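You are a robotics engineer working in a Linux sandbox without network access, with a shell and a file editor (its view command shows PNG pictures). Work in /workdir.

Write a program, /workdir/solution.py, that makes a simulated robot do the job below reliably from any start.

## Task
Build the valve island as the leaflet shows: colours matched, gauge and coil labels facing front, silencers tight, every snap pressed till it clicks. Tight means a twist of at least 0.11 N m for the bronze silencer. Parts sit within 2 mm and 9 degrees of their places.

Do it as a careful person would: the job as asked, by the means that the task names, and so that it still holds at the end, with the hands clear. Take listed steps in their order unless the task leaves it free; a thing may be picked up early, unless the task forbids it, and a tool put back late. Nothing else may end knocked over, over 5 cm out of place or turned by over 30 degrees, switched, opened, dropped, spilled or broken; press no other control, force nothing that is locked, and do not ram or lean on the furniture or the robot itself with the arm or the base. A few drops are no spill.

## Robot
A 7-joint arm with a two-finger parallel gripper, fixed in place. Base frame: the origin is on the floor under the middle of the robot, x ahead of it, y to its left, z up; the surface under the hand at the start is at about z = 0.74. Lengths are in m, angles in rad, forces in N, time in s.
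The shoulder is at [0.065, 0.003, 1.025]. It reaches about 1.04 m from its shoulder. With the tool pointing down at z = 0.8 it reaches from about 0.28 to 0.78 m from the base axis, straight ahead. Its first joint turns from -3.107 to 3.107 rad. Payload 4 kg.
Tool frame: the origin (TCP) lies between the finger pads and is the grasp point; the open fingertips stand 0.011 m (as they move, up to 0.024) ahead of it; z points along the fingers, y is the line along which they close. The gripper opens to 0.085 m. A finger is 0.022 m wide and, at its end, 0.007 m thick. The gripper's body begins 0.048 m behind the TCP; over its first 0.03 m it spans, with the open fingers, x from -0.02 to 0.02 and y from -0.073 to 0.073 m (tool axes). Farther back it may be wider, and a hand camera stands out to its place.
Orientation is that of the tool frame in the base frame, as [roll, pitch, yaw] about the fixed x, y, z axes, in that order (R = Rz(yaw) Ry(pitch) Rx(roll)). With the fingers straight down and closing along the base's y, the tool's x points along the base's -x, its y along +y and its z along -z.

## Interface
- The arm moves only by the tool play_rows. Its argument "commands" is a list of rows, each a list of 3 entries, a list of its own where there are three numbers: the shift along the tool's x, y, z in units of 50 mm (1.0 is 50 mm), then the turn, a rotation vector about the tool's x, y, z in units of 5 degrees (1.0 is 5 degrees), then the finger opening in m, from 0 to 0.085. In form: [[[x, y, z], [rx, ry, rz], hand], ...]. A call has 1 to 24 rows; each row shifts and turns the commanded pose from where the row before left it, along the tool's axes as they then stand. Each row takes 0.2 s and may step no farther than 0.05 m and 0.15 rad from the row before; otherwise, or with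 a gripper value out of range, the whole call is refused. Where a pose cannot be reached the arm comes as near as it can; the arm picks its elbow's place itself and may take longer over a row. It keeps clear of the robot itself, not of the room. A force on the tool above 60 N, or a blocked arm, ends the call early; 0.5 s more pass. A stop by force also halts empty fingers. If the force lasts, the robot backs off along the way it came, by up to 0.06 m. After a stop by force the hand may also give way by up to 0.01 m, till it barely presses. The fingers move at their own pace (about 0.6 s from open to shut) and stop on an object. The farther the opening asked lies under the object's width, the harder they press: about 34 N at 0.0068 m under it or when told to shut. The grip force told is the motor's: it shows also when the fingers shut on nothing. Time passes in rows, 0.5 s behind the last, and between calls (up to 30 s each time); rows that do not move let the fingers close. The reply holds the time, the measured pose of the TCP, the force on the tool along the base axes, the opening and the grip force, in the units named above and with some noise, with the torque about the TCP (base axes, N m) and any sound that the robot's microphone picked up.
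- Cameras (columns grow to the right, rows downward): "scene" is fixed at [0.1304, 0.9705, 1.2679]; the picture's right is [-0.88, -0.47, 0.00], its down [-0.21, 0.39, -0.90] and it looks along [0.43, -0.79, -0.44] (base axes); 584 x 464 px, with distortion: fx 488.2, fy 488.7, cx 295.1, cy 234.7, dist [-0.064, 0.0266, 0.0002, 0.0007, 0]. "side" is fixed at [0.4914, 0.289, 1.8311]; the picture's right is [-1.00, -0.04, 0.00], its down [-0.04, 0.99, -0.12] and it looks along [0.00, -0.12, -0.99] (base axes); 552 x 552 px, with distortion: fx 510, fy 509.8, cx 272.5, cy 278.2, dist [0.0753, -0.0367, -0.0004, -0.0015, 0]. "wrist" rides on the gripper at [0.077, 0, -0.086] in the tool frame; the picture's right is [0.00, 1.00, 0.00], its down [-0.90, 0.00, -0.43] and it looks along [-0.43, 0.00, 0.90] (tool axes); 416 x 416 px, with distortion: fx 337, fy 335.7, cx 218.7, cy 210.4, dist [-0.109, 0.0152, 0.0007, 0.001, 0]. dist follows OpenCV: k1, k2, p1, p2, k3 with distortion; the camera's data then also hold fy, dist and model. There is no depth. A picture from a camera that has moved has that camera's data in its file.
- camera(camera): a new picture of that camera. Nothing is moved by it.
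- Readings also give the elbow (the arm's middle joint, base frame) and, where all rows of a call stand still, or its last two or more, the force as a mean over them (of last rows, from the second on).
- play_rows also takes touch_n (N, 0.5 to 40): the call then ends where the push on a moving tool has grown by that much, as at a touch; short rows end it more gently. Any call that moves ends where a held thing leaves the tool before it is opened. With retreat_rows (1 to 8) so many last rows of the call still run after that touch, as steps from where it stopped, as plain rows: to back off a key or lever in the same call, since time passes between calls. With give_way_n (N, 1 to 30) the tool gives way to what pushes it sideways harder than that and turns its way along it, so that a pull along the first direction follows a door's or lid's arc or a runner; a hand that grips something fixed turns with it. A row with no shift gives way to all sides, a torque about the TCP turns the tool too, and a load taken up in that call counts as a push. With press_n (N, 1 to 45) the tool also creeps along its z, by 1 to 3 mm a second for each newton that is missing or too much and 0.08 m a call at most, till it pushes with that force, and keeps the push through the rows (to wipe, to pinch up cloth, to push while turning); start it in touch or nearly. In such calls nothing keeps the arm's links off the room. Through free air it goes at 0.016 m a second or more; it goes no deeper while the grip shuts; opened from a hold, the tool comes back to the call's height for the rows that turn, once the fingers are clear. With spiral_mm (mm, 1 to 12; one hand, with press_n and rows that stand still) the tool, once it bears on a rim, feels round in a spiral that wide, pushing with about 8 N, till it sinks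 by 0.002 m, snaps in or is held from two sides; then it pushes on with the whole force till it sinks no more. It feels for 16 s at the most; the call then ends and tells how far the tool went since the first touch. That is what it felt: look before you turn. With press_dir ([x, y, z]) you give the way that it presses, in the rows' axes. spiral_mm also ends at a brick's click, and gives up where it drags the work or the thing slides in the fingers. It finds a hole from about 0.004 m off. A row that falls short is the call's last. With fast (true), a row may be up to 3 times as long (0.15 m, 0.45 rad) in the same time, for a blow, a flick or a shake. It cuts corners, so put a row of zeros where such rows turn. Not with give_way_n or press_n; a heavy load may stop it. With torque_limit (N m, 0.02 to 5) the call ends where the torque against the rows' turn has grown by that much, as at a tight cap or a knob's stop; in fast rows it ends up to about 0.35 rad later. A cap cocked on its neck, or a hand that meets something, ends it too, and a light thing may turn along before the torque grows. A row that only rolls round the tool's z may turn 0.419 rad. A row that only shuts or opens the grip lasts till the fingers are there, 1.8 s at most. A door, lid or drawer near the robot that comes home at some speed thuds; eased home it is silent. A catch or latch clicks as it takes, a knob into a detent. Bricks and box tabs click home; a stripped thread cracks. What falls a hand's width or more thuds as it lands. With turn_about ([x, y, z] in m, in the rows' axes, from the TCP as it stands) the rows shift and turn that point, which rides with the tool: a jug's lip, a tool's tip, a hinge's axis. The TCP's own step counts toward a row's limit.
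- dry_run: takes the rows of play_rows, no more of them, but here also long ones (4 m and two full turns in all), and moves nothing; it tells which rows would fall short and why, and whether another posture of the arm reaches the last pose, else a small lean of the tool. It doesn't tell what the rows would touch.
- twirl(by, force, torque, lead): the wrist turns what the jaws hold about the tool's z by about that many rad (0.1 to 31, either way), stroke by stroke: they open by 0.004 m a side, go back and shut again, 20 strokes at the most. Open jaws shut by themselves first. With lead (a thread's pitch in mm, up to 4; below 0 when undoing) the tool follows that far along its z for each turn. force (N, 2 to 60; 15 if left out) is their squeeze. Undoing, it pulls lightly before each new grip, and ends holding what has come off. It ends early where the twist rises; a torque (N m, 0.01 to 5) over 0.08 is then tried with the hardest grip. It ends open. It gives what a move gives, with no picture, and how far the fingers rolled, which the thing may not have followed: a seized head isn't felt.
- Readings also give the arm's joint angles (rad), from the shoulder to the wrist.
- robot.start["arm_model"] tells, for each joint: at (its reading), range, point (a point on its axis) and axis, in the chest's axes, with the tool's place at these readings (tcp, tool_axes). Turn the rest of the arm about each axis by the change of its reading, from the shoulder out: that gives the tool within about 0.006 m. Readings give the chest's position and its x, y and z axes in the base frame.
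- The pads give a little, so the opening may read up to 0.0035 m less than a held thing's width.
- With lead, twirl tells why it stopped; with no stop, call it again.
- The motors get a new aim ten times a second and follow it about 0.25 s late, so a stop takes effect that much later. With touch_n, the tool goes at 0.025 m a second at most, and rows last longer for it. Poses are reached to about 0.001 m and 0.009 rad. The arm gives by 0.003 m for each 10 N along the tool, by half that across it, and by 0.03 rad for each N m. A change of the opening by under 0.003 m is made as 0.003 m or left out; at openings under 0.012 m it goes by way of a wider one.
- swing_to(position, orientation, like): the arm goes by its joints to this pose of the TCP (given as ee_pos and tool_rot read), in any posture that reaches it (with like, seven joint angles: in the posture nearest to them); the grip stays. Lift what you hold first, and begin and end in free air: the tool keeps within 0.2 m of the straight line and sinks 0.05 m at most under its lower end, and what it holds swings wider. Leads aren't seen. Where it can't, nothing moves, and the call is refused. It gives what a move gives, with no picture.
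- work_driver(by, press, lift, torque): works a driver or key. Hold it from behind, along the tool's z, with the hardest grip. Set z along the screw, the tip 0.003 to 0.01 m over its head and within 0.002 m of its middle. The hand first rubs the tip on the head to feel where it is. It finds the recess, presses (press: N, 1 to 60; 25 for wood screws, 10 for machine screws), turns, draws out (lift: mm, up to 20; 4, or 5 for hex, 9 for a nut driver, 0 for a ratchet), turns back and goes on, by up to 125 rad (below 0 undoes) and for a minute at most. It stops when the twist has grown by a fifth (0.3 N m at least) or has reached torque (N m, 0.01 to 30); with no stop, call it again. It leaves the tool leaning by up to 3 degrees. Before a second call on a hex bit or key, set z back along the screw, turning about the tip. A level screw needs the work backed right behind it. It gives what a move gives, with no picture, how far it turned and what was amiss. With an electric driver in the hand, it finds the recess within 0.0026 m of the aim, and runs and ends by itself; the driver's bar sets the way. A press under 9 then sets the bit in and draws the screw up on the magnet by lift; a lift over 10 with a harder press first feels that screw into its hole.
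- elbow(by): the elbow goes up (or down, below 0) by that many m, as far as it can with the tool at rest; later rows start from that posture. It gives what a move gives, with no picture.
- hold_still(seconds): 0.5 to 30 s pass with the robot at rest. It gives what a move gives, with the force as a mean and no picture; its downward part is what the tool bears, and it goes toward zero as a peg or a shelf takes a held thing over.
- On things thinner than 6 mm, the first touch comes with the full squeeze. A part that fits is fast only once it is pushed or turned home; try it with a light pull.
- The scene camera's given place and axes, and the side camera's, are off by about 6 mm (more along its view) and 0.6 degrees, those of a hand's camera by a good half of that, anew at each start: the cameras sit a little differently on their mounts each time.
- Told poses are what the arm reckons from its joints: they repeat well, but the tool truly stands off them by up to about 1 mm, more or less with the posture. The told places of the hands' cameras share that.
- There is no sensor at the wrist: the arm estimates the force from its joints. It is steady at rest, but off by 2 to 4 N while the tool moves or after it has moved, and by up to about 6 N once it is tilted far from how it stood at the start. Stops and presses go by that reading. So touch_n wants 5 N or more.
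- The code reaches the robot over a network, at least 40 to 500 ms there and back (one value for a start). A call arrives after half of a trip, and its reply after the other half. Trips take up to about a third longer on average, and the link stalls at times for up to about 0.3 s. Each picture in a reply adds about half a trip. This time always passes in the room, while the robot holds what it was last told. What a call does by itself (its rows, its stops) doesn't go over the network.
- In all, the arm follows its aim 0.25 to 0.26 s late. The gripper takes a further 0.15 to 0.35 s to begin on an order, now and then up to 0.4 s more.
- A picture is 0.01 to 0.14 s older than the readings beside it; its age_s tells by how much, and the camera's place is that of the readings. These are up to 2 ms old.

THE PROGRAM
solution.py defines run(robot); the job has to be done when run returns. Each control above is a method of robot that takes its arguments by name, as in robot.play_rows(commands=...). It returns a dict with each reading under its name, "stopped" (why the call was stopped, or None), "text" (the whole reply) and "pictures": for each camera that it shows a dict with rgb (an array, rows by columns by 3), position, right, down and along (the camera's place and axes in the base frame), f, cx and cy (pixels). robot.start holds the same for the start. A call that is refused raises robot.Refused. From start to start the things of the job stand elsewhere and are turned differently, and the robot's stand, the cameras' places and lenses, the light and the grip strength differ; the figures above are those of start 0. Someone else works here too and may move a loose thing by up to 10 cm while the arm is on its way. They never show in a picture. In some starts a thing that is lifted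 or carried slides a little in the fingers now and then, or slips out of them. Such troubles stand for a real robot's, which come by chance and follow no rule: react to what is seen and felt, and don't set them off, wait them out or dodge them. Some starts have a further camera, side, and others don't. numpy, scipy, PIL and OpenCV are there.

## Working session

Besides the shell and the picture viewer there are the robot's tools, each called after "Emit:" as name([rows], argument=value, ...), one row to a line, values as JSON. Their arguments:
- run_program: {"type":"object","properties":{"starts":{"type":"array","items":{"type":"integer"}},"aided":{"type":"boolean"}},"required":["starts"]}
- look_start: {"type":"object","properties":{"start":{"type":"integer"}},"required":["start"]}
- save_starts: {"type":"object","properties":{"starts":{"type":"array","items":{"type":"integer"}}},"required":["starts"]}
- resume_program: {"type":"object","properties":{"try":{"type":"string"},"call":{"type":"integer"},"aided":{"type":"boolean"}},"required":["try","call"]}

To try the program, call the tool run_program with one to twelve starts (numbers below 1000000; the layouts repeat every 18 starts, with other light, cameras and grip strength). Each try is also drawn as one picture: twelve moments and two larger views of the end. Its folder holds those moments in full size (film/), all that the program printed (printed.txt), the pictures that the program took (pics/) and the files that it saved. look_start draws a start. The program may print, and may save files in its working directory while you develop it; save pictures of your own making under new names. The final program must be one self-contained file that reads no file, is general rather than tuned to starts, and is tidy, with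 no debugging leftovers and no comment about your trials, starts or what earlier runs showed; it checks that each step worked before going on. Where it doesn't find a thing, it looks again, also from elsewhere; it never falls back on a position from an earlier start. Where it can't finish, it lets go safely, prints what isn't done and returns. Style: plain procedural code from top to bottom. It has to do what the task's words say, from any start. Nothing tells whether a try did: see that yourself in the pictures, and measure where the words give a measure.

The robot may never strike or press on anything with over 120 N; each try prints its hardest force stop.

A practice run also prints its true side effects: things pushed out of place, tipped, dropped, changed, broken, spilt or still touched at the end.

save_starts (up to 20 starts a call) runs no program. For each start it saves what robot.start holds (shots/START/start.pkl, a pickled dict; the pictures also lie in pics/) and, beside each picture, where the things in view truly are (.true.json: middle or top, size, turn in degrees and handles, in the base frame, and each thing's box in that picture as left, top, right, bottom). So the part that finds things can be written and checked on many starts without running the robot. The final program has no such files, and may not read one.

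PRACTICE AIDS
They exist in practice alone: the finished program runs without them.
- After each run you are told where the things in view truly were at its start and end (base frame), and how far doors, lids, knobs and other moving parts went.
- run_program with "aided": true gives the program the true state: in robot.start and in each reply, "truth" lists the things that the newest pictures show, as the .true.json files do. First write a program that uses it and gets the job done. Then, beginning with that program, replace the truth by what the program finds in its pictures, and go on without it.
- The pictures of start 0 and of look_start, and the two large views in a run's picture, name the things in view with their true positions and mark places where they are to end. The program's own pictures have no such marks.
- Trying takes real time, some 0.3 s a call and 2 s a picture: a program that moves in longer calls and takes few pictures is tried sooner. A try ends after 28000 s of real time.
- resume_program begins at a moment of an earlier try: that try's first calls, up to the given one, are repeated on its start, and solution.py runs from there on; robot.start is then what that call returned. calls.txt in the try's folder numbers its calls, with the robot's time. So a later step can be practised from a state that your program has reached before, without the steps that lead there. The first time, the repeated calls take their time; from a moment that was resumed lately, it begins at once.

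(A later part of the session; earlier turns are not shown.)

Emit:
run_program(starts=[1,2,6,8,10,12,14,15,16,17])

```text
start 1: the program ran to its end; ended at 57 s after 34 calls; force stops 0; side effects: none; picture: runs/009_start1/film.png
truly, at the start (base frame, m): black solenoid coil middle [0.472, 0.323, 0.754], turned -122.0 degrees; black solenoid coil middle [0.53, 0.312, 0.754], turned -126.0 degrees; black solenoid coil middle [0.479, -0.025, 0.754], turned -71.0 degrees; black solenoid coil middle [0.516, -0.115, 0.754], turned -98.0 degrees; red clamp valve middle [0.714, 0.491, 0.769], turned -93.0 degrees; red coil cap middle [0.515, 0.217, 0.747], turned 133.0 degrees; yellow clamp valve middle [0.653, 0.401, 0.769], turned -111.0 degrees; yellow coil cap middle [0.724, 0.1, 0.747], turned 52.0 degrees; green clamp valve middle [0.673, -0.097, 0.769], turned -96.0 degrees; green coil cap middle [0.734, 0.144, 0.747], turned 16.0 degrees; blue clamp valve middle [0.633, -0.187, 0.769], turned -81.0 degrees; blue coil cap middle [0.485, 0.537, 0.747], turned -82.0 degrees; black blanking plate middle [0.637, -0.255, 0.748], turned -5.0 degrees; bronze silencer middle [0.765, 0.38, 0.78], turned -90.0 degrees; bronze silencer middle [0.765, 0.32, 0.78], turned -90.0 degrees; pressure gauge middle [0.765, -0.08, 0.781], turned -90.0 degrees
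truly, at the end (base frame, m): black solenoid coil middle [0.472, 0.323, 0.754], turned -122.0 degrees; black solenoid coil middle [0.53, 0.312, 0.754], turned -126.0 degrees; black solenoid coil middle [0.479, -0.025, 0.754], turned -71.0 degrees; black solenoid coil middle [0.516, -0.115, 0.754], turned -98.0 degrees; red clamp valve middle [0.714, 0.491, 0.769], turned -93.0 degrees; red coil cap middle [0.515, 0.217, 0.747], turned 133.0 degrees; yellow clamp valve middle [0.653, 0.401, 0.769], turned -111.0 degrees; yellow coil cap middle [0.724, 0.1, 0.747], turned 52.0 degrees; green clamp valve middle [0.673, -0.097, 0.769], turned -96.0 degrees; green coil cap middle [0.734, 0.144, 0.747], turned 16.0 degrees; blue clamp valve middle [0.633, -0.187, 0.769], turned -81.0 degrees; blue coil cap middle [0.485, 0.537, 0.747], turned -82.0 degrees; black blanking plate middle [0.637, -0.255, 0.748], turned -5.0 degrees; bronze silencer middle [0.765, 0.38, 0.78], turned -90.0 degrees; bronze silencer middle [0.765, 0.32, 0.78], turned -90.0 degrees; pressure gauge middle [0.765, -0.08, 0.781], turned -90.0 degrees

start 2: the program ran to its end; ended at 48 s after 34 calls; force stops 0; side effects: none; picture: runs/009_start2/film.png
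truly, at the start (base frame, m): black solenoid coil middle [0.59, 0.394, 0.754], turned -66.0 degrees; black solenoid coil middle [0.473, 0.343, 0.754], turned -90.0 degrees; black solenoid coil middle [0.54, -0.048, 0.754], turned -101.0 degrees; black solenoid coil middle [0.455, -0.129, 0.754], turned -107.0 degrees; red clamp valve middle [0.809, 0.389, 0.769], turned -105.0 degrees; red coil cap middle [0.717, 0.207, 0.747], turned 91.0 degrees; yellow clamp valve middle [0.665, 0.34, 0.769], turned -99.0 degrees; yellow coil cap middle [0.569, 0.121, 0.747], turned -82.0 degrees; green clamp valve middle [0.645, -0.135, 0.754], turned -172.0 degrees; green coil cap middle [0.479, -0.264, 0.747], turned 91.0 degrees; blue clamp valve middle [0.759, -0.208, 0.769], turned -119.0 degrees; blue coil cap middle [0.712, -0.039, 0.747], turned 62.0 degrees; black blanking plate middle [0.652, -0.321, 0.748], turned -161.0 degrees; bronze silencer middle [0.765, 0.33, 0.78], turned -90.0 degrees; bronze silencer middle [0.765, 0.27, 0.78], turned -90.0 degrees; pressure gauge middle [0.765, -0.13, 0.781], turned -90.0 degrees
truly, at the end (base frame, m): black solenoid coil middle [0.59, 0.394, 0.754], turned -66.0 degrees; black solenoid coil middle [0.473, 0.343, 0.754], turned -90.0 degrees; black solenoid coil middle [0.54, -0.048, 0.754], turned -101.0 degrees; black solenoid coil middle [0.455, -0.129, 0.754], turned -107.0 degrees; red clamp valve middle [0.809, 0.389, 0.769], turned -105.0 degrees; red coil cap middle [0.717, 0.207, 0.747], turned 91.0 degrees; yellow clamp valve middle [0.665, 0.34, 0.769], turned -99.0 degrees; yellow coil cap middle [0.569, 0.121, 0.747], turned -82.0 degrees; green clamp valve middle [0.645, -0.135, 0.754], turned -172.0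 degrees; green coil cap middle [0.479, -0.264, 0.747], turned 91.0 degrees; blue clamp valve middle [0.759, -0.208, 0.769], turned -119.0 degrees; blue coil cap middle [0.712, -0.039, 0.747], turned 62.0 degrees; black blanking plate middle [0.652, -0.321, 0.748], turned -161.0 degrees; bronze silencer middle [0.765, 0.33, 0.78], turned -90.0 degrees; bronze silencer middle [0.765, 0.27, 0.78], turned -90.0 degrees; pressure gauge middle [0.765, -0.13, 0.781], turned -90.0 degrees

start 6: the program ran to its end; ended at 60 s after 34 calls; force stops 0; side effects: none; picture: runs/009_start6/film.png
truly, at the start (base frame, m): black solenoid coil middle [0.4, 0.46, 0.754], turned -81.0 degrees; black solenoid coil middle [0.406, 0.323, 0.754], turned -87.0 degrees; black solenoid coil middle [0.48, -0.061, 0.754], turned -65.0 degrees; black solenoid coil middle [0.53, -0.206, 0.754], turned -94.0 degrees; red clamp valve middle [0.644, 0.487, 0.754], turned -88.0 degrees; red coil cap middle [0.717, 0.228, 0.747], turned -49.0 degrees; yellow clamp valve middle [0.604, 0.391, 0.769], turned -75.0 degrees; yellow coil cap middle [0.487, 0.26, 0.747], turned -123.0 degrees; green clamp valve middle [0.636, -0.084, 0.754], turned 142.0 degrees; green coil cap middle [0.72, -0.187, 0.747], turned 165.0 degrees; blue clamp valve middle [0.631, -0.16, 0.769], turned -102.0 degrees; blue coil cap middle [0.418, 0.051, 0.747], turned 101.0 degrees; black blanking plate middle [0.698, 0.07, 0.748], turned -87.0 degrees; bronze silencer middle [0.715, 0.38, 0.78], turned -90.0 degrees; bronze silencer middle [0.715, 0.32, 0.78], turned -90.0 degrees; pressure gauge middle [0.715, -0.08, 0.781], turned -90.0 degrees
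truly, at the end (base frame, m): black solenoid coil middle [0.4, 0.46, 0.754], turned -81.0 degrees; black solenoid coil middle [0.406, 0.323, 0.754], turned -87.0 degrees; black solenoid coil middle [0.48, -0.061, 0.754], turned -65.0 degrees; black solenoid coil middle [0.53, -0.206, 0.754], turned -94.0 degrees; red clamp valve middle [0.644, 0.487, 0.754], turned -88.0 degrees; red coil cap middle [0.717, 0.228, 0.747], turned -49.0 degrees; yellow clamp valve middle [0.604, 0.391, 0.769], turned -75.0 degrees; yellow coil cap middle [0.487, 0.26, 0.747], turned -123.0 degrees; green clamp valve middle [0.636, -0.084, 0.754], turned 142.0 degrees; green coil cap middle [0.72, -0.187, 0.747], turned 165.0 degrees; blue clamp valve middle [0.631, -0.16, 0.769], turned -102.0 degrees; blue coil cap middle [0.418, 0.051, 0.747], turned 101.0 degrees; black blanking plate middle [0.698, 0.07, 0.748], turned -87.0 degrees; bronze silencer middle [0.715, 0.38, 0.78], turned -90.0 degrees; bronze silencer middle [0.715, 0.32, 0.78], turned -90.0 degrees; pressure gauge middle [0.715, -0.08, 0.781], turned -90.0 degrees

start 8: the program ran to its end; ended at 56 s after 34 calls; force stops 0; side effects: none; picture: runs/009_start8/film.png
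truly, at the start (base frame, m): black solenoid coil middle [0.5, 0.546, 0.754], turned -49.0 degrees; black solenoid coil middle [0.472, 0.435, 0.754], turned -55.0 degrees; black solenoid coil middle [0.495, 0.024, 0.754], turned -70.0 degrees; black solenoid coil middle [0.412, 0.022, 0.754], turned -100.0 degrees; red clamp valve middle [0.648, 0.567, 0.769], turned -99.0 degrees; red coil cap middle [0.46, 0.358, 0.747], turned 9.0 degrees; yellow clamp valve middle [0.599, 0.482, 0.769], turned -110.0 degrees; yellow coil cap middle [0.417, 0.214, 0.747], turned -92.0 degrees; green clamp valve middle [0.691, 0.15, 0.769], turned -53.0 degrees; green coil cap middle [0.378, 0.173, 0.747], turned 90.0 degrees; blue clamp valve middle [0.588, 0.013, 0.769], turned -80.0 degrees; blue coil cap middle [0.378, 0.092, 0.747], turned -92.0 degrees; black blanking plate middle [0.724, -0.115, 0.748], turned -174.0 degrees; bronze silencer middle [0.715, 0.48, 0.78], turned -90.0 degrees; bronze silencer middle [0.715, 0.42, 0.78], turned -90.0 degrees; pressure gauge middle [0.715, 0.02, 0.781], turned -90.0 degrees
truly, at the end (base frame, m): black solenoid coil middle [0.5, 0.546, 0.754], turned -49.0 degrees; black solenoid coil middle [0.472, 0.435, 0.754], turned -55.0 degrees; black solenoid coil middle [0.495, 0.024, 0.754], turned -70.0 degrees; black solenoid coil middle [0.412, 0.022, 0.754], turned -100.0 degrees; red clamp valve middle [0.648, 0.567, 0.769], turned -99.0 degrees; red coil cap middle [0.46, 0.358, 0.747], turned 9.0 degrees; yellow clamp valve middle [0.599, 0.482, 0.769], turned -110.0 degrees; yellow coil cap middle [0.417, 0.214, 0.747], turned -92.0 degrees; green clamp valve middle [0.691, 0.15, 0.769], turned -53.0 degrees; green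 coil cap middle [0.378, 0.173, 0.747], turned 90.0 degrees; blue clamp valve middle [0.588, 0.013, 0.769], turned -80.0 degrees; blue coil cap middle [0.378, 0.092, 0.747], turned -92.0 degrees; black blanking plate middle [0.724, -0.115, 0.748], turned -174.0 degrees; bronze silencer middle [0.715, 0.48, 0.78], turned -90.0 degrees; bronze silencer middle [0.715, 0.42, 0.78], turned -90.0 degrees; pressure gauge middle [0.715, 0.02, 0.781], turned -90.0 degrees

start 10: the program ran to its end; ended at 51 s after 34 calls; force stops 0; side effects: none; picture: runs/009_start10/film.png
truly, at the start (base frame, m): black solenoid coil middle [0.495, 0.391, 0.754], turned -93.0 degrees; black solenoid coil middle [0.391, 0.315, 0.754], turned -117.0 degrees; black solenoid coil middle [0.539, -0.015, 0.754], turned -98.0 degrees; black solenoid coil middle [0.618, -0.148, 0.754], turned -88.0 degrees; red clamp valve middle [0.66, 0.532, 0.769], turned -77.0 degrees; red coil cap middle [0.444, 0.42, 0.747], turned 0.0 degrees; yellow clamp valve middle [0.618, 0.422, 0.754], turned 120.0 degrees; yellow coil cap middle [0.419, 0.031, 0.747], turned -48.0 degrees; green clamp valve middle [0.619, -0.024, 0.769], turned -92.0 degrees; green coil cap middle [0.385, 0.263, 0.747], turned 70.0 degrees; blue clamp valve middle [0.702, -0.123, 0.769], turned -69.0 degrees; blue coil cap middle [0.379, 0.077, 0.747], turned -1.0 degrees; black blanking plate middle [0.501, -0.158, 0.748], turned -177.0 degrees; bronze silencer middle [0.715, 0.43, 0.78], turned -90.0 degrees; bronze silencer middle [0.715, 0.37, 0.78], turned -90.0 degrees; pressure gauge middle [0.715, -0.03, 0.781], turned -90.0 degrees
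truly, at the end (base frame, m): black solenoid coil middle [0.495, 0.391, 0.754], turned -93.0 degrees; black solenoid coil middle [0.391, 0.315, 0.754], turned -117.0 degrees; black solenoid coil middle [0.539, -0.015, 0.754], turned -98.0 degrees; black solenoid coil middle [0.618, -0.148, 0.754], turned -88.0 degrees; red clamp valve middle [0.66, 0.532, 0.769], turned -77.0 degrees; red coil cap middle [0.444, 0.42, 0.747], turned 0.0 degrees; yellow clamp valve middle [0.618, 0.422, 0.754], turned 120.0 degrees; yellow coil cap middle [0.419, 0.031, 0.747], turned -48.0 degrees; green clamp valve middle [0.619, -0.024, 0.769], turned -92.0 degrees; green coil cap middle [0.385, 0.263, 0.747], turned 70.0 degrees; blue clamp valve middle [0.702, -0.123, 0.769], turned -69.0 degrees; blue coil cap middle [0.379, 0.077, 0.747], turned -1.0 degrees; black blanking plate middle [0.501, -0.158, 0.748], turned -177.0 degrees; bronze silencer middle [0.715, 0.43, 0.78], turned -90.0 degrees; bronze silencer middle [0.715, 0.37, 0.78], turned -90.0 degrees; pressure gauge middle [0.715, -0.03, 0.781], turned -90.0 degrees

start 12: the program ran to its end; ended at 57 s after 34 calls; force stops 0; side effects: none; picture: runs/009_start12/film.png
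truly, at the start (base frame, m): black solenoid coil middle [0.476, 0.412, 0.754], turned -81.0 degrees; black solenoid coil middle [0.533, 0.442, 0.754], turned -75.0 degrees; black solenoid coil middle [0.442, -0.011, 0.754], turned -60.0 degrees; black solenoid coil middle [0.581, -0.081, 0.754], turned -64.0 degrees; red clamp valve middle [0.724, 0.516, 0.754], turned -145.0 degrees; red coil cap middle [0.485, 0.094, 0.747], turned -31.0 degrees; yellow clamp valve middle [0.646, 0.432, 0.769], turned -85.0 degrees; yellow coil cap middle [0.623, 0.486, 0.747], turned -53.0 degrees; green clamp valve middle [0.675, -0.041, 0.769], turned -90.0 degrees; green coil cap middle [0.45, 0.251, 0.747], turned -154.0 degrees; blue clamp valve middle [0.698, -0.136, 0.754], turned -156.0 degrees; blue coil cap middle [0.516, 0.247, 0.747], turned 54.0 degrees; black blanking plate middle [0.411, 0.177, 0.748], turned 141.0 degrees; bronze silencer middle [0.765, 0.43, 0.78], turned -90.0 degrees; bronze silencer middle [0.765, 0.37, 0.78], turned -90.0 degrees; pressure gauge middle [0.765, -0.03, 0.781], turned -90.0 degrees
truly, at the end (base frame, m): black solenoid coil middle [0.476, 0.412, 0.754], turned -81.0 degrees; black solenoid coil middle [0.533, 0.442, 0.754], turned -75.0 degrees; black solenoid coil middle [0.442, -0.011, 0.754], turned -60.0 degrees; black solenoid coil middle [0.581, -0.081, 0.754], turned -64.0 degrees; red clamp valve middle [0.724, 0.516, 0.754], turned -145.0 degrees; red coil cap middle [0.485, 0.094, 0.747], turned -31.0 degrees; yellow clamp valve middle [0.646, 0.432, 0.769], turned -85.0 degrees; yellow coil cap middle [0.623, 0.486, 0.747], turned -53.0 degrees; green clamp valve middle [0.675, -0.041, 0.769], turned -90.0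 degrees; green coil cap middle [0.45, 0.251, 0.747], turned -154.0 degrees; blue clamp valve middle [0.698, -0.136, 0.754], turned -156.0 degrees; blue coil cap middle [0.516, 0.247, 0.747], turned 54.0 degrees; black blanking plate middle [0.411, 0.177, 0.748], turned 141.0 degrees; bronze silencer middle [0.765, 0.43, 0.78], turned -90.0 degrees; bronze silencer middle [0.765, 0.37, 0.78], turned -90.0 degrees; pressure gauge middle [0.765, -0.03, 0.781], turned -90.0 degrees

start 14: the program ran to its end; ended at 53 s after 34 calls; force stops 0; side effects: none; picture: runs/009_start14/film.png
truly, at the start (base frame, m): black solenoid coil middle [0.478, 0.148, 0.754], turned -54.0 degrees; black solenoid coil middle [0.601, 0.213, 0.754], turned -108.0 degrees; black solenoid coil middle [0.521, -0.294, 0.754], turned -90.0 degrees; black solenoid coil middle [0.535, -0.376, 0.754], turned -114.0 degrees; red clamp valve middle [0.792, 0.255, 0.769], turned -123.0 degrees; red coil cap middle [0.756, -0.029, 0.747], turned 60.0 degrees; yellow clamp valve middle [0.678, 0.166, 0.769], turned -130.0 degrees; yellow coil cap middle [0.537, 0.29, 0.747], turned -174.0 degrees; green clamp valve middle [0.66, -0.278, 0.769], turned -82.0 degrees; green coil cap middle [0.371, -0.25, 0.747], turned -78.0 degrees; blue clamp valve middle [0.708, -0.395, 0.754], turned 5.0 degrees; blue coil cap middle [0.483, -0.019, 0.747], turned -142.0 degrees; black blanking plate middle [0.546, -0.112, 0.748], turned -119.0 degrees; bronze silencer middle [0.765, 0.18, 0.78], turned -90.0 degrees; bronze silencer middle [0.765, 0.12, 0.78], turned -90.0 degrees; pressure gauge middle [0.765, -0.28, 0.781], turned -90.0 degrees
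truly, at the end (base frame, m): black solenoid coil middle [0.478, 0.148, 0.754], turned -54.0 degrees; black solenoid coil middle [0.601, 0.213, 0.754], turned -108.0 degrees; black solenoid coil middle [0.521, -0.294, 0.754], turned -90.0 degrees; black solenoid coil middle [0.535, -0.376, 0.754], turned -114.0 degrees; red clamp valve middle [0.792, 0.255, 0.769], turned -123.0 degrees; red coil cap middle [0.756, -0.029, 0.747], turned 60.0 degrees; yellow clamp valve middle [0.678, 0.166, 0.769], turned -130.0 degrees; yellow coil cap middle [0.537, 0.29, 0.747], turned -174.0 degrees; green clamp valve middle [0.66, -0.278, 0.769], turned -82.0 degrees; green coil cap middle [0.371, -0.25, 0.747], turned -78.0 degrees; blue clamp valve middle [0.708, -0.395, 0.754], turned 5.0 degrees; blue coil cap middle [0.483, -0.019, 0.747], turned -142.0 degrees; black blanking plate middle [0.546, -0.112, 0.748], turned -119.0 degrees; bronze silencer middle [0.765, 0.18, 0.78], turned -90.0 degrees; bronze silencer middle [0.765, 0.12, 0.78], turned -90.0 degrees; pressure gauge middle [0.765, -0.28, 0.781], turned -90.0 degrees

start 15: the program ran to its end; ended at 64 s after 34 calls; force stops 0; side effects: none; picture: runs/009_start15/film.png
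truly, at the start (base frame, m): black solenoid coil middle [0.481, 0.277, 0.754], turned 51.0 degrees; black solenoid coil middle [0.435, 0.191, 0.754], turned -58.0 degrees; black solenoid coil middle [0.538, -0.049, 0.754], turned -60.0 degrees; black solenoid coil middle [0.45, -0.189, 0.754], turned -122.0 degrees; red clamp valve middle [0.74, 0.358, 0.769], turned -98.0 degrees; red coil cap middle [0.525, -0.294, 0.747], turned -29.0 degrees; yellow clamp valve middle [0.671, 0.286, 0.769], turned -99.0 degrees; yellow coil cap middle [0.526, 0.226, 0.747], turned -162.0 degrees; green clamp valve middle [0.674, -0.162, 0.754], turned -49.0 degrees; green coil cap middle [0.554, -0.103, 0.747], turned 85.0 degrees; blue clamp valve middle [0.666, -0.285, 0.769], turned -103.0 degrees; blue coil cap middle [0.378, 0.049, 0.747], turned 133.0 degrees; black blanking plate middle [0.62, -0.412, 0.748], turned -119.0 degrees; bronze silencer middle [0.765, 0.28, 0.78], turned -90.0 degrees; bronze silencer middle [0.765, 0.22, 0.78], turned -90.0 degrees; pressure gauge middle [0.765, -0.18, 0.781], turned -90.0 degrees
truly, at the end (base frame, m): black solenoid coil middle [0.481, 0.277, 0.754], turned 51.0 degrees; black solenoid coil middle [0.435, 0.191, 0.754], turned -58.0 degrees; black solenoid coil middle [0.538, -0.049, 0.754], turned -60.0 degrees; black solenoid coil middle [0.45, -0.189, 0.754], turned -122.0 degrees; red clamp valve middle [0.74, 0.358, 0.769], turned -98.0 degrees; red coil cap middle [0.525, -0.294, 0.747], turned -29.0 degrees; yellow clamp valve middle [0.671, 0.286, 0.769], turned -99.0 degrees; yellow coil cap middle [0.526, 0.226, 0.747], turned -162.0 degrees; green clamp valve middle [0.674, -0.162, 0.754], turned -49.0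 degrees; green coil cap middle [0.554, -0.103, 0.747], turned 85.0 degrees; blue clamp valve middle [0.666, -0.285, 0.769], turned -103.0 degrees; blue coil cap middle [0.378, 0.049, 0.747], turned 133.0 degrees; black blanking plate middle [0.62, -0.412, 0.748], turned -119.0 degrees; bronze silencer middle [0.765, 0.28, 0.78], turned -90.0 degrees; bronze silencer middle [0.765, 0.22, 0.78], turned -90.0 degrees; pressure gauge middle [0.765, -0.18, 0.781], turned -90.0 degrees

start 16: the program ran to its end; ended at 50 s after 34 calls; force stops 0; side effects: none; picture: runs/009_start16/film.png
truly, at the start (base frame, m): black solenoid coil middle [0.451, 0.523, 0.754], turned 2.0 degrees; black solenoid coil middle [0.382, 0.35, 0.754], turned -121.0 degrees; black solenoid coil middle [0.409, -0.005, 0.754], turned -99.0 degrees; black solenoid coil middle [0.531, -0.057, 0.754], turned -122.0 degrees; red clamp valve middle [0.72, 0.527, 0.769], turned -85.0 degrees; red coil cap middle [0.409, 0.476, 0.747], turned 143.0 degrees; yellow clamp valve middle [0.6, 0.439, 0.769], turned -96.0 degrees; yellow coil cap middle [0.642, 0.578, 0.747], turned 101.0 degrees; green clamp valve middle [0.612, -0.027, 0.754], turned 101.0 degrees; green coil cap middle [0.488, 0.191, 0.747], turned -129.0 degrees; blue clamp valve middle [0.613, -0.129, 0.754], turned 7.0 degrees; blue coil cap middle [0.398, 0.301, 0.747], turned -119.0 degrees; black blanking plate middle [0.3, -0.053, 0.748], turned -131.0 degrees; bronze silencer middle [0.715, 0.43, 0.78], turned -90.0 degrees; bronze silencer middle [0.715, 0.37, 0.78], turned -90.0 degrees; pressure gauge middle [0.715, -0.03, 0.781], turned -90.0 degrees
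truly, at the end (base frame, m): black solenoid coil middle [0.451, 0.523, 0.754], turned 2.0 degrees; black solenoid coil middle [0.382, 0.35, 0.754], turned -121.0 degrees; black solenoid coil middle [0.409, -0.005, 0.754], turned -99.0 degrees; black solenoid coil middle [0.531, -0.057, 0.754], turned -122.0 degrees; red clamp valve middle [0.72, 0.527, 0.769], turned -85.0 degrees; red coil cap middle [0.409, 0.476, 0.747], turned 143.0 degrees; yellow clamp valve middle [0.6, 0.439, 0.769], turned -96.0 degrees; yellow coil cap middle [0.642, 0.578, 0.747], turned 101.0 degrees; green clamp valve middle [0.612, -0.027, 0.754], turned 101.0 degrees; green coil cap middle [0.488, 0.191, 0.747], turned -129.0 degrees; blue clamp valve middle [0.613, -0.129, 0.754], turned 7.0 degrees; blue coil cap middle [0.398, 0.301, 0.747], turned -119.0 degrees; black blanking plate middle [0.3, -0.053, 0.748], turned -131.0 degrees; bronze silencer middle [0.715, 0.43, 0.78], turned -90.0 degrees; bronze silencer middle [0.715, 0.37, 0.78], turned -90.0 degrees; pressure gauge middle [0.715, -0.03, 0.781], turned -90.0 degrees

start 17: the program ran to its end; ended at 57 s after 34 calls; force stops 0; side effects: none; picture: runs/009_start17/film.png
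truly, at the start (base frame, m): black solenoid coil middle [0.439, 0.492, 0.754], turned -117.0 degrees; black solenoid coil middle [0.387, 0.381, 0.754], turned -97.0 degrees; black solenoid coil middle [0.488, -0.054, 0.754], turned -123.0 degrees; black solenoid coil middle [0.487, 0.004, 0.754], turned -165.0 degrees; red clamp valve middle [0.597, 0.536, 0.769], turned -99.0 degrees; red coil cap middle [0.673, 0.178, 0.747], turned 159.0 degrees; yellow clamp valve middle [0.631, 0.458, 0.754], turned 73.0 degrees; yellow coil cap middle [0.667, 0.276, 0.747], turned 107.0 degrees; green clamp valve middle [0.633, -0.029, 0.769], turned -90.0 degrees; green coil cap middle [0.308, 0.306, 0.747], turned 66.0 degrees; blue clamp valve middle [0.641, -0.11, 0.769], turned -120.0 degrees; blue coil cap middle [0.382, 0.208, 0.747], turned 39.0 degrees; black blanking plate middle [0.657, 0.061, 0.748], turned -167.0 degrees; bronze silencer middle [0.715, 0.43, 0.78], turned -90.0 degrees; bronze silencer middle [0.715, 0.37, 0.78], turned -90.0 degrees; pressure gauge middle [0.715, -0.03, 0.781], turned -90.0 degrees
truly, at the end (base frame, m): black solenoid coil middle [0.439, 0.492, 0.754], turned -117.0 degrees; black solenoid coil middle [0.387, 0.381, 0.754], turned -97.0 degrees; black solenoid coil middle [0.488, -0.054, 0.754], turned -123.0 degrees; black solenoid coil middle [0.487, 0.004, 0.754], turned -165.0 degrees; red clamp valve middle [0.597, 0.536, 0.769], turned -99.0 degrees; red coil cap middle [0.673, 0.178, 0.747], turned 159.0 degrees; yellow clamp valve middle [0.631, 0.458, 0.754], turned 73.0 degrees; yellow coil cap middle [0.667, 0.276, 0.747], turned 107.0 degrees; green clamp valve middle [0.633, -0.029, 0.769], turned -90.0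 degrees; green coil cap middle [0.308, 0.306, 0.747], turned 66.0 degrees; blue clamp valve middle [0.641, -0.11, 0.769], turned -120.0 degrees; blue coil cap middle [0.382, 0.208, 0.747], turned 39.0 degrees; black blanking plate middle [0.657, 0.061, 0.748], turned -167.0 degrees; bronze silencer middle [0.715, 0.43, 0.78], turned -90.0 degrees; bronze silencer middle [0.715, 0.37, 0.78], turned -90.0 degrees; pressure gauge middle [0.715, -0.03, 0.781], turned -90.0 degrees
```

```bash
cd /workdir; for d in $(ls -d runs/* | tail -10); do echo $d $(cat $d/log.txt); done
```

```text
runs/009_start1 [33s v6] [0.6367 0.1499 0.74 ] [57s v11] cal 5 [ 0.0003 0.0022 -0.0032 0.0022 -0.0029 -0.0025] [0.6353 0.1497 0.7401] [ -0.0006 -0.0007 -90.0388] 0.2279575889836849
runs/009_start10 [29s v6] [0.5828 0.1979 0.74 ] [51s v11] cal 5 [ 0.001 -0.0028 0.0008 -0.0007 -0.0098 0.0011] [0.5844 0.1999 0.7399] [ 0.0007 0.0012 -90.0638] 0.282009105285681
runs/009_start12 [32s v6] [0.6358 0.2022 0.74 ] [56s v11] cal 5 [ 0.0023 0.0009 0.0031 0.004 0.0019 -0.0006] [0.6357 0.1991 0.7407] [ 0.0006 0.0002 -90.0571] 0.23218298163317286
runs/009_start14 [31s v6] [ 0.6384 -0.0484 0.74 ] [53s v11] cal 5 [-0.0005 0.0027 0.0015 0.0002 0.0051 -0.0032] [ 0.6351 -0.05 0.7404] [ -0.0004 -0.0003 -90.012 ] 0.21481179963379304
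runs/009_start15 [36s v6] [0.6325 0.0565 0.74 ] [63s v11] cal 5 [ 0.0048 -0.0019 -0.0057 0.0001 0.0047 -0.0005] [0.6341 0.0503 0.7405] [ -0.0007 -0.0006 -89.9732] 0.29188327227445754
runs/009_start16 [29s v6] [0.588 0.2039 0.74 ] [50s v11] cal 5 [-0.0006 0.0018 0.0001 -0.0029 0.0102 -0.0011] [0.585 0.2006 0.7404] [ 0.0008 0.001 -89.9071] 0.21753691994160818
runs/009_start17 [31s v6] [0.5898 0.2015 0.74 ] [56s v11] cal 5 [ 0.0022 0.002 -0.0002 -0.0036 -0.0007 0.0065] [0.5859 0.1992 0.7397] [ 0.0001 -0.0004 -90.2172] 0.22029626415684334
runs/009_start2 [27s v6] [0.6347 0.1038 0.74 ] [48s v11] cal 5 [ 0.0015 -0.0011 0.0016 -0.0018 0.0053 -0.0072] [0.6347 0.0998 0.7406] [ 0.0006 0.0004 -90.0012] 0.1969800649883382
runs/009_start6 [34s v6] [0.5859 0.1534 0.74 ] [59s v11] cal 5 [ 0.0014 -0.001 0.0027 -0.0021 0.0052 0.0057] [0.5855 0.1497 0.7402] [ 0.0009 0.0012 -90.0206] 0.1972472612115297
runs/009_start8 [31s v6] [0.5852 0.2485 0.74 ] [56s v11] cal 5 [-0.001 -0.0008 0.0005 -0.0007 0.0003 -0.0033] [0.5853 0.2492 0.7401] [ -0.0001 0.0001 -90.1016] 0.22969102423238041
```

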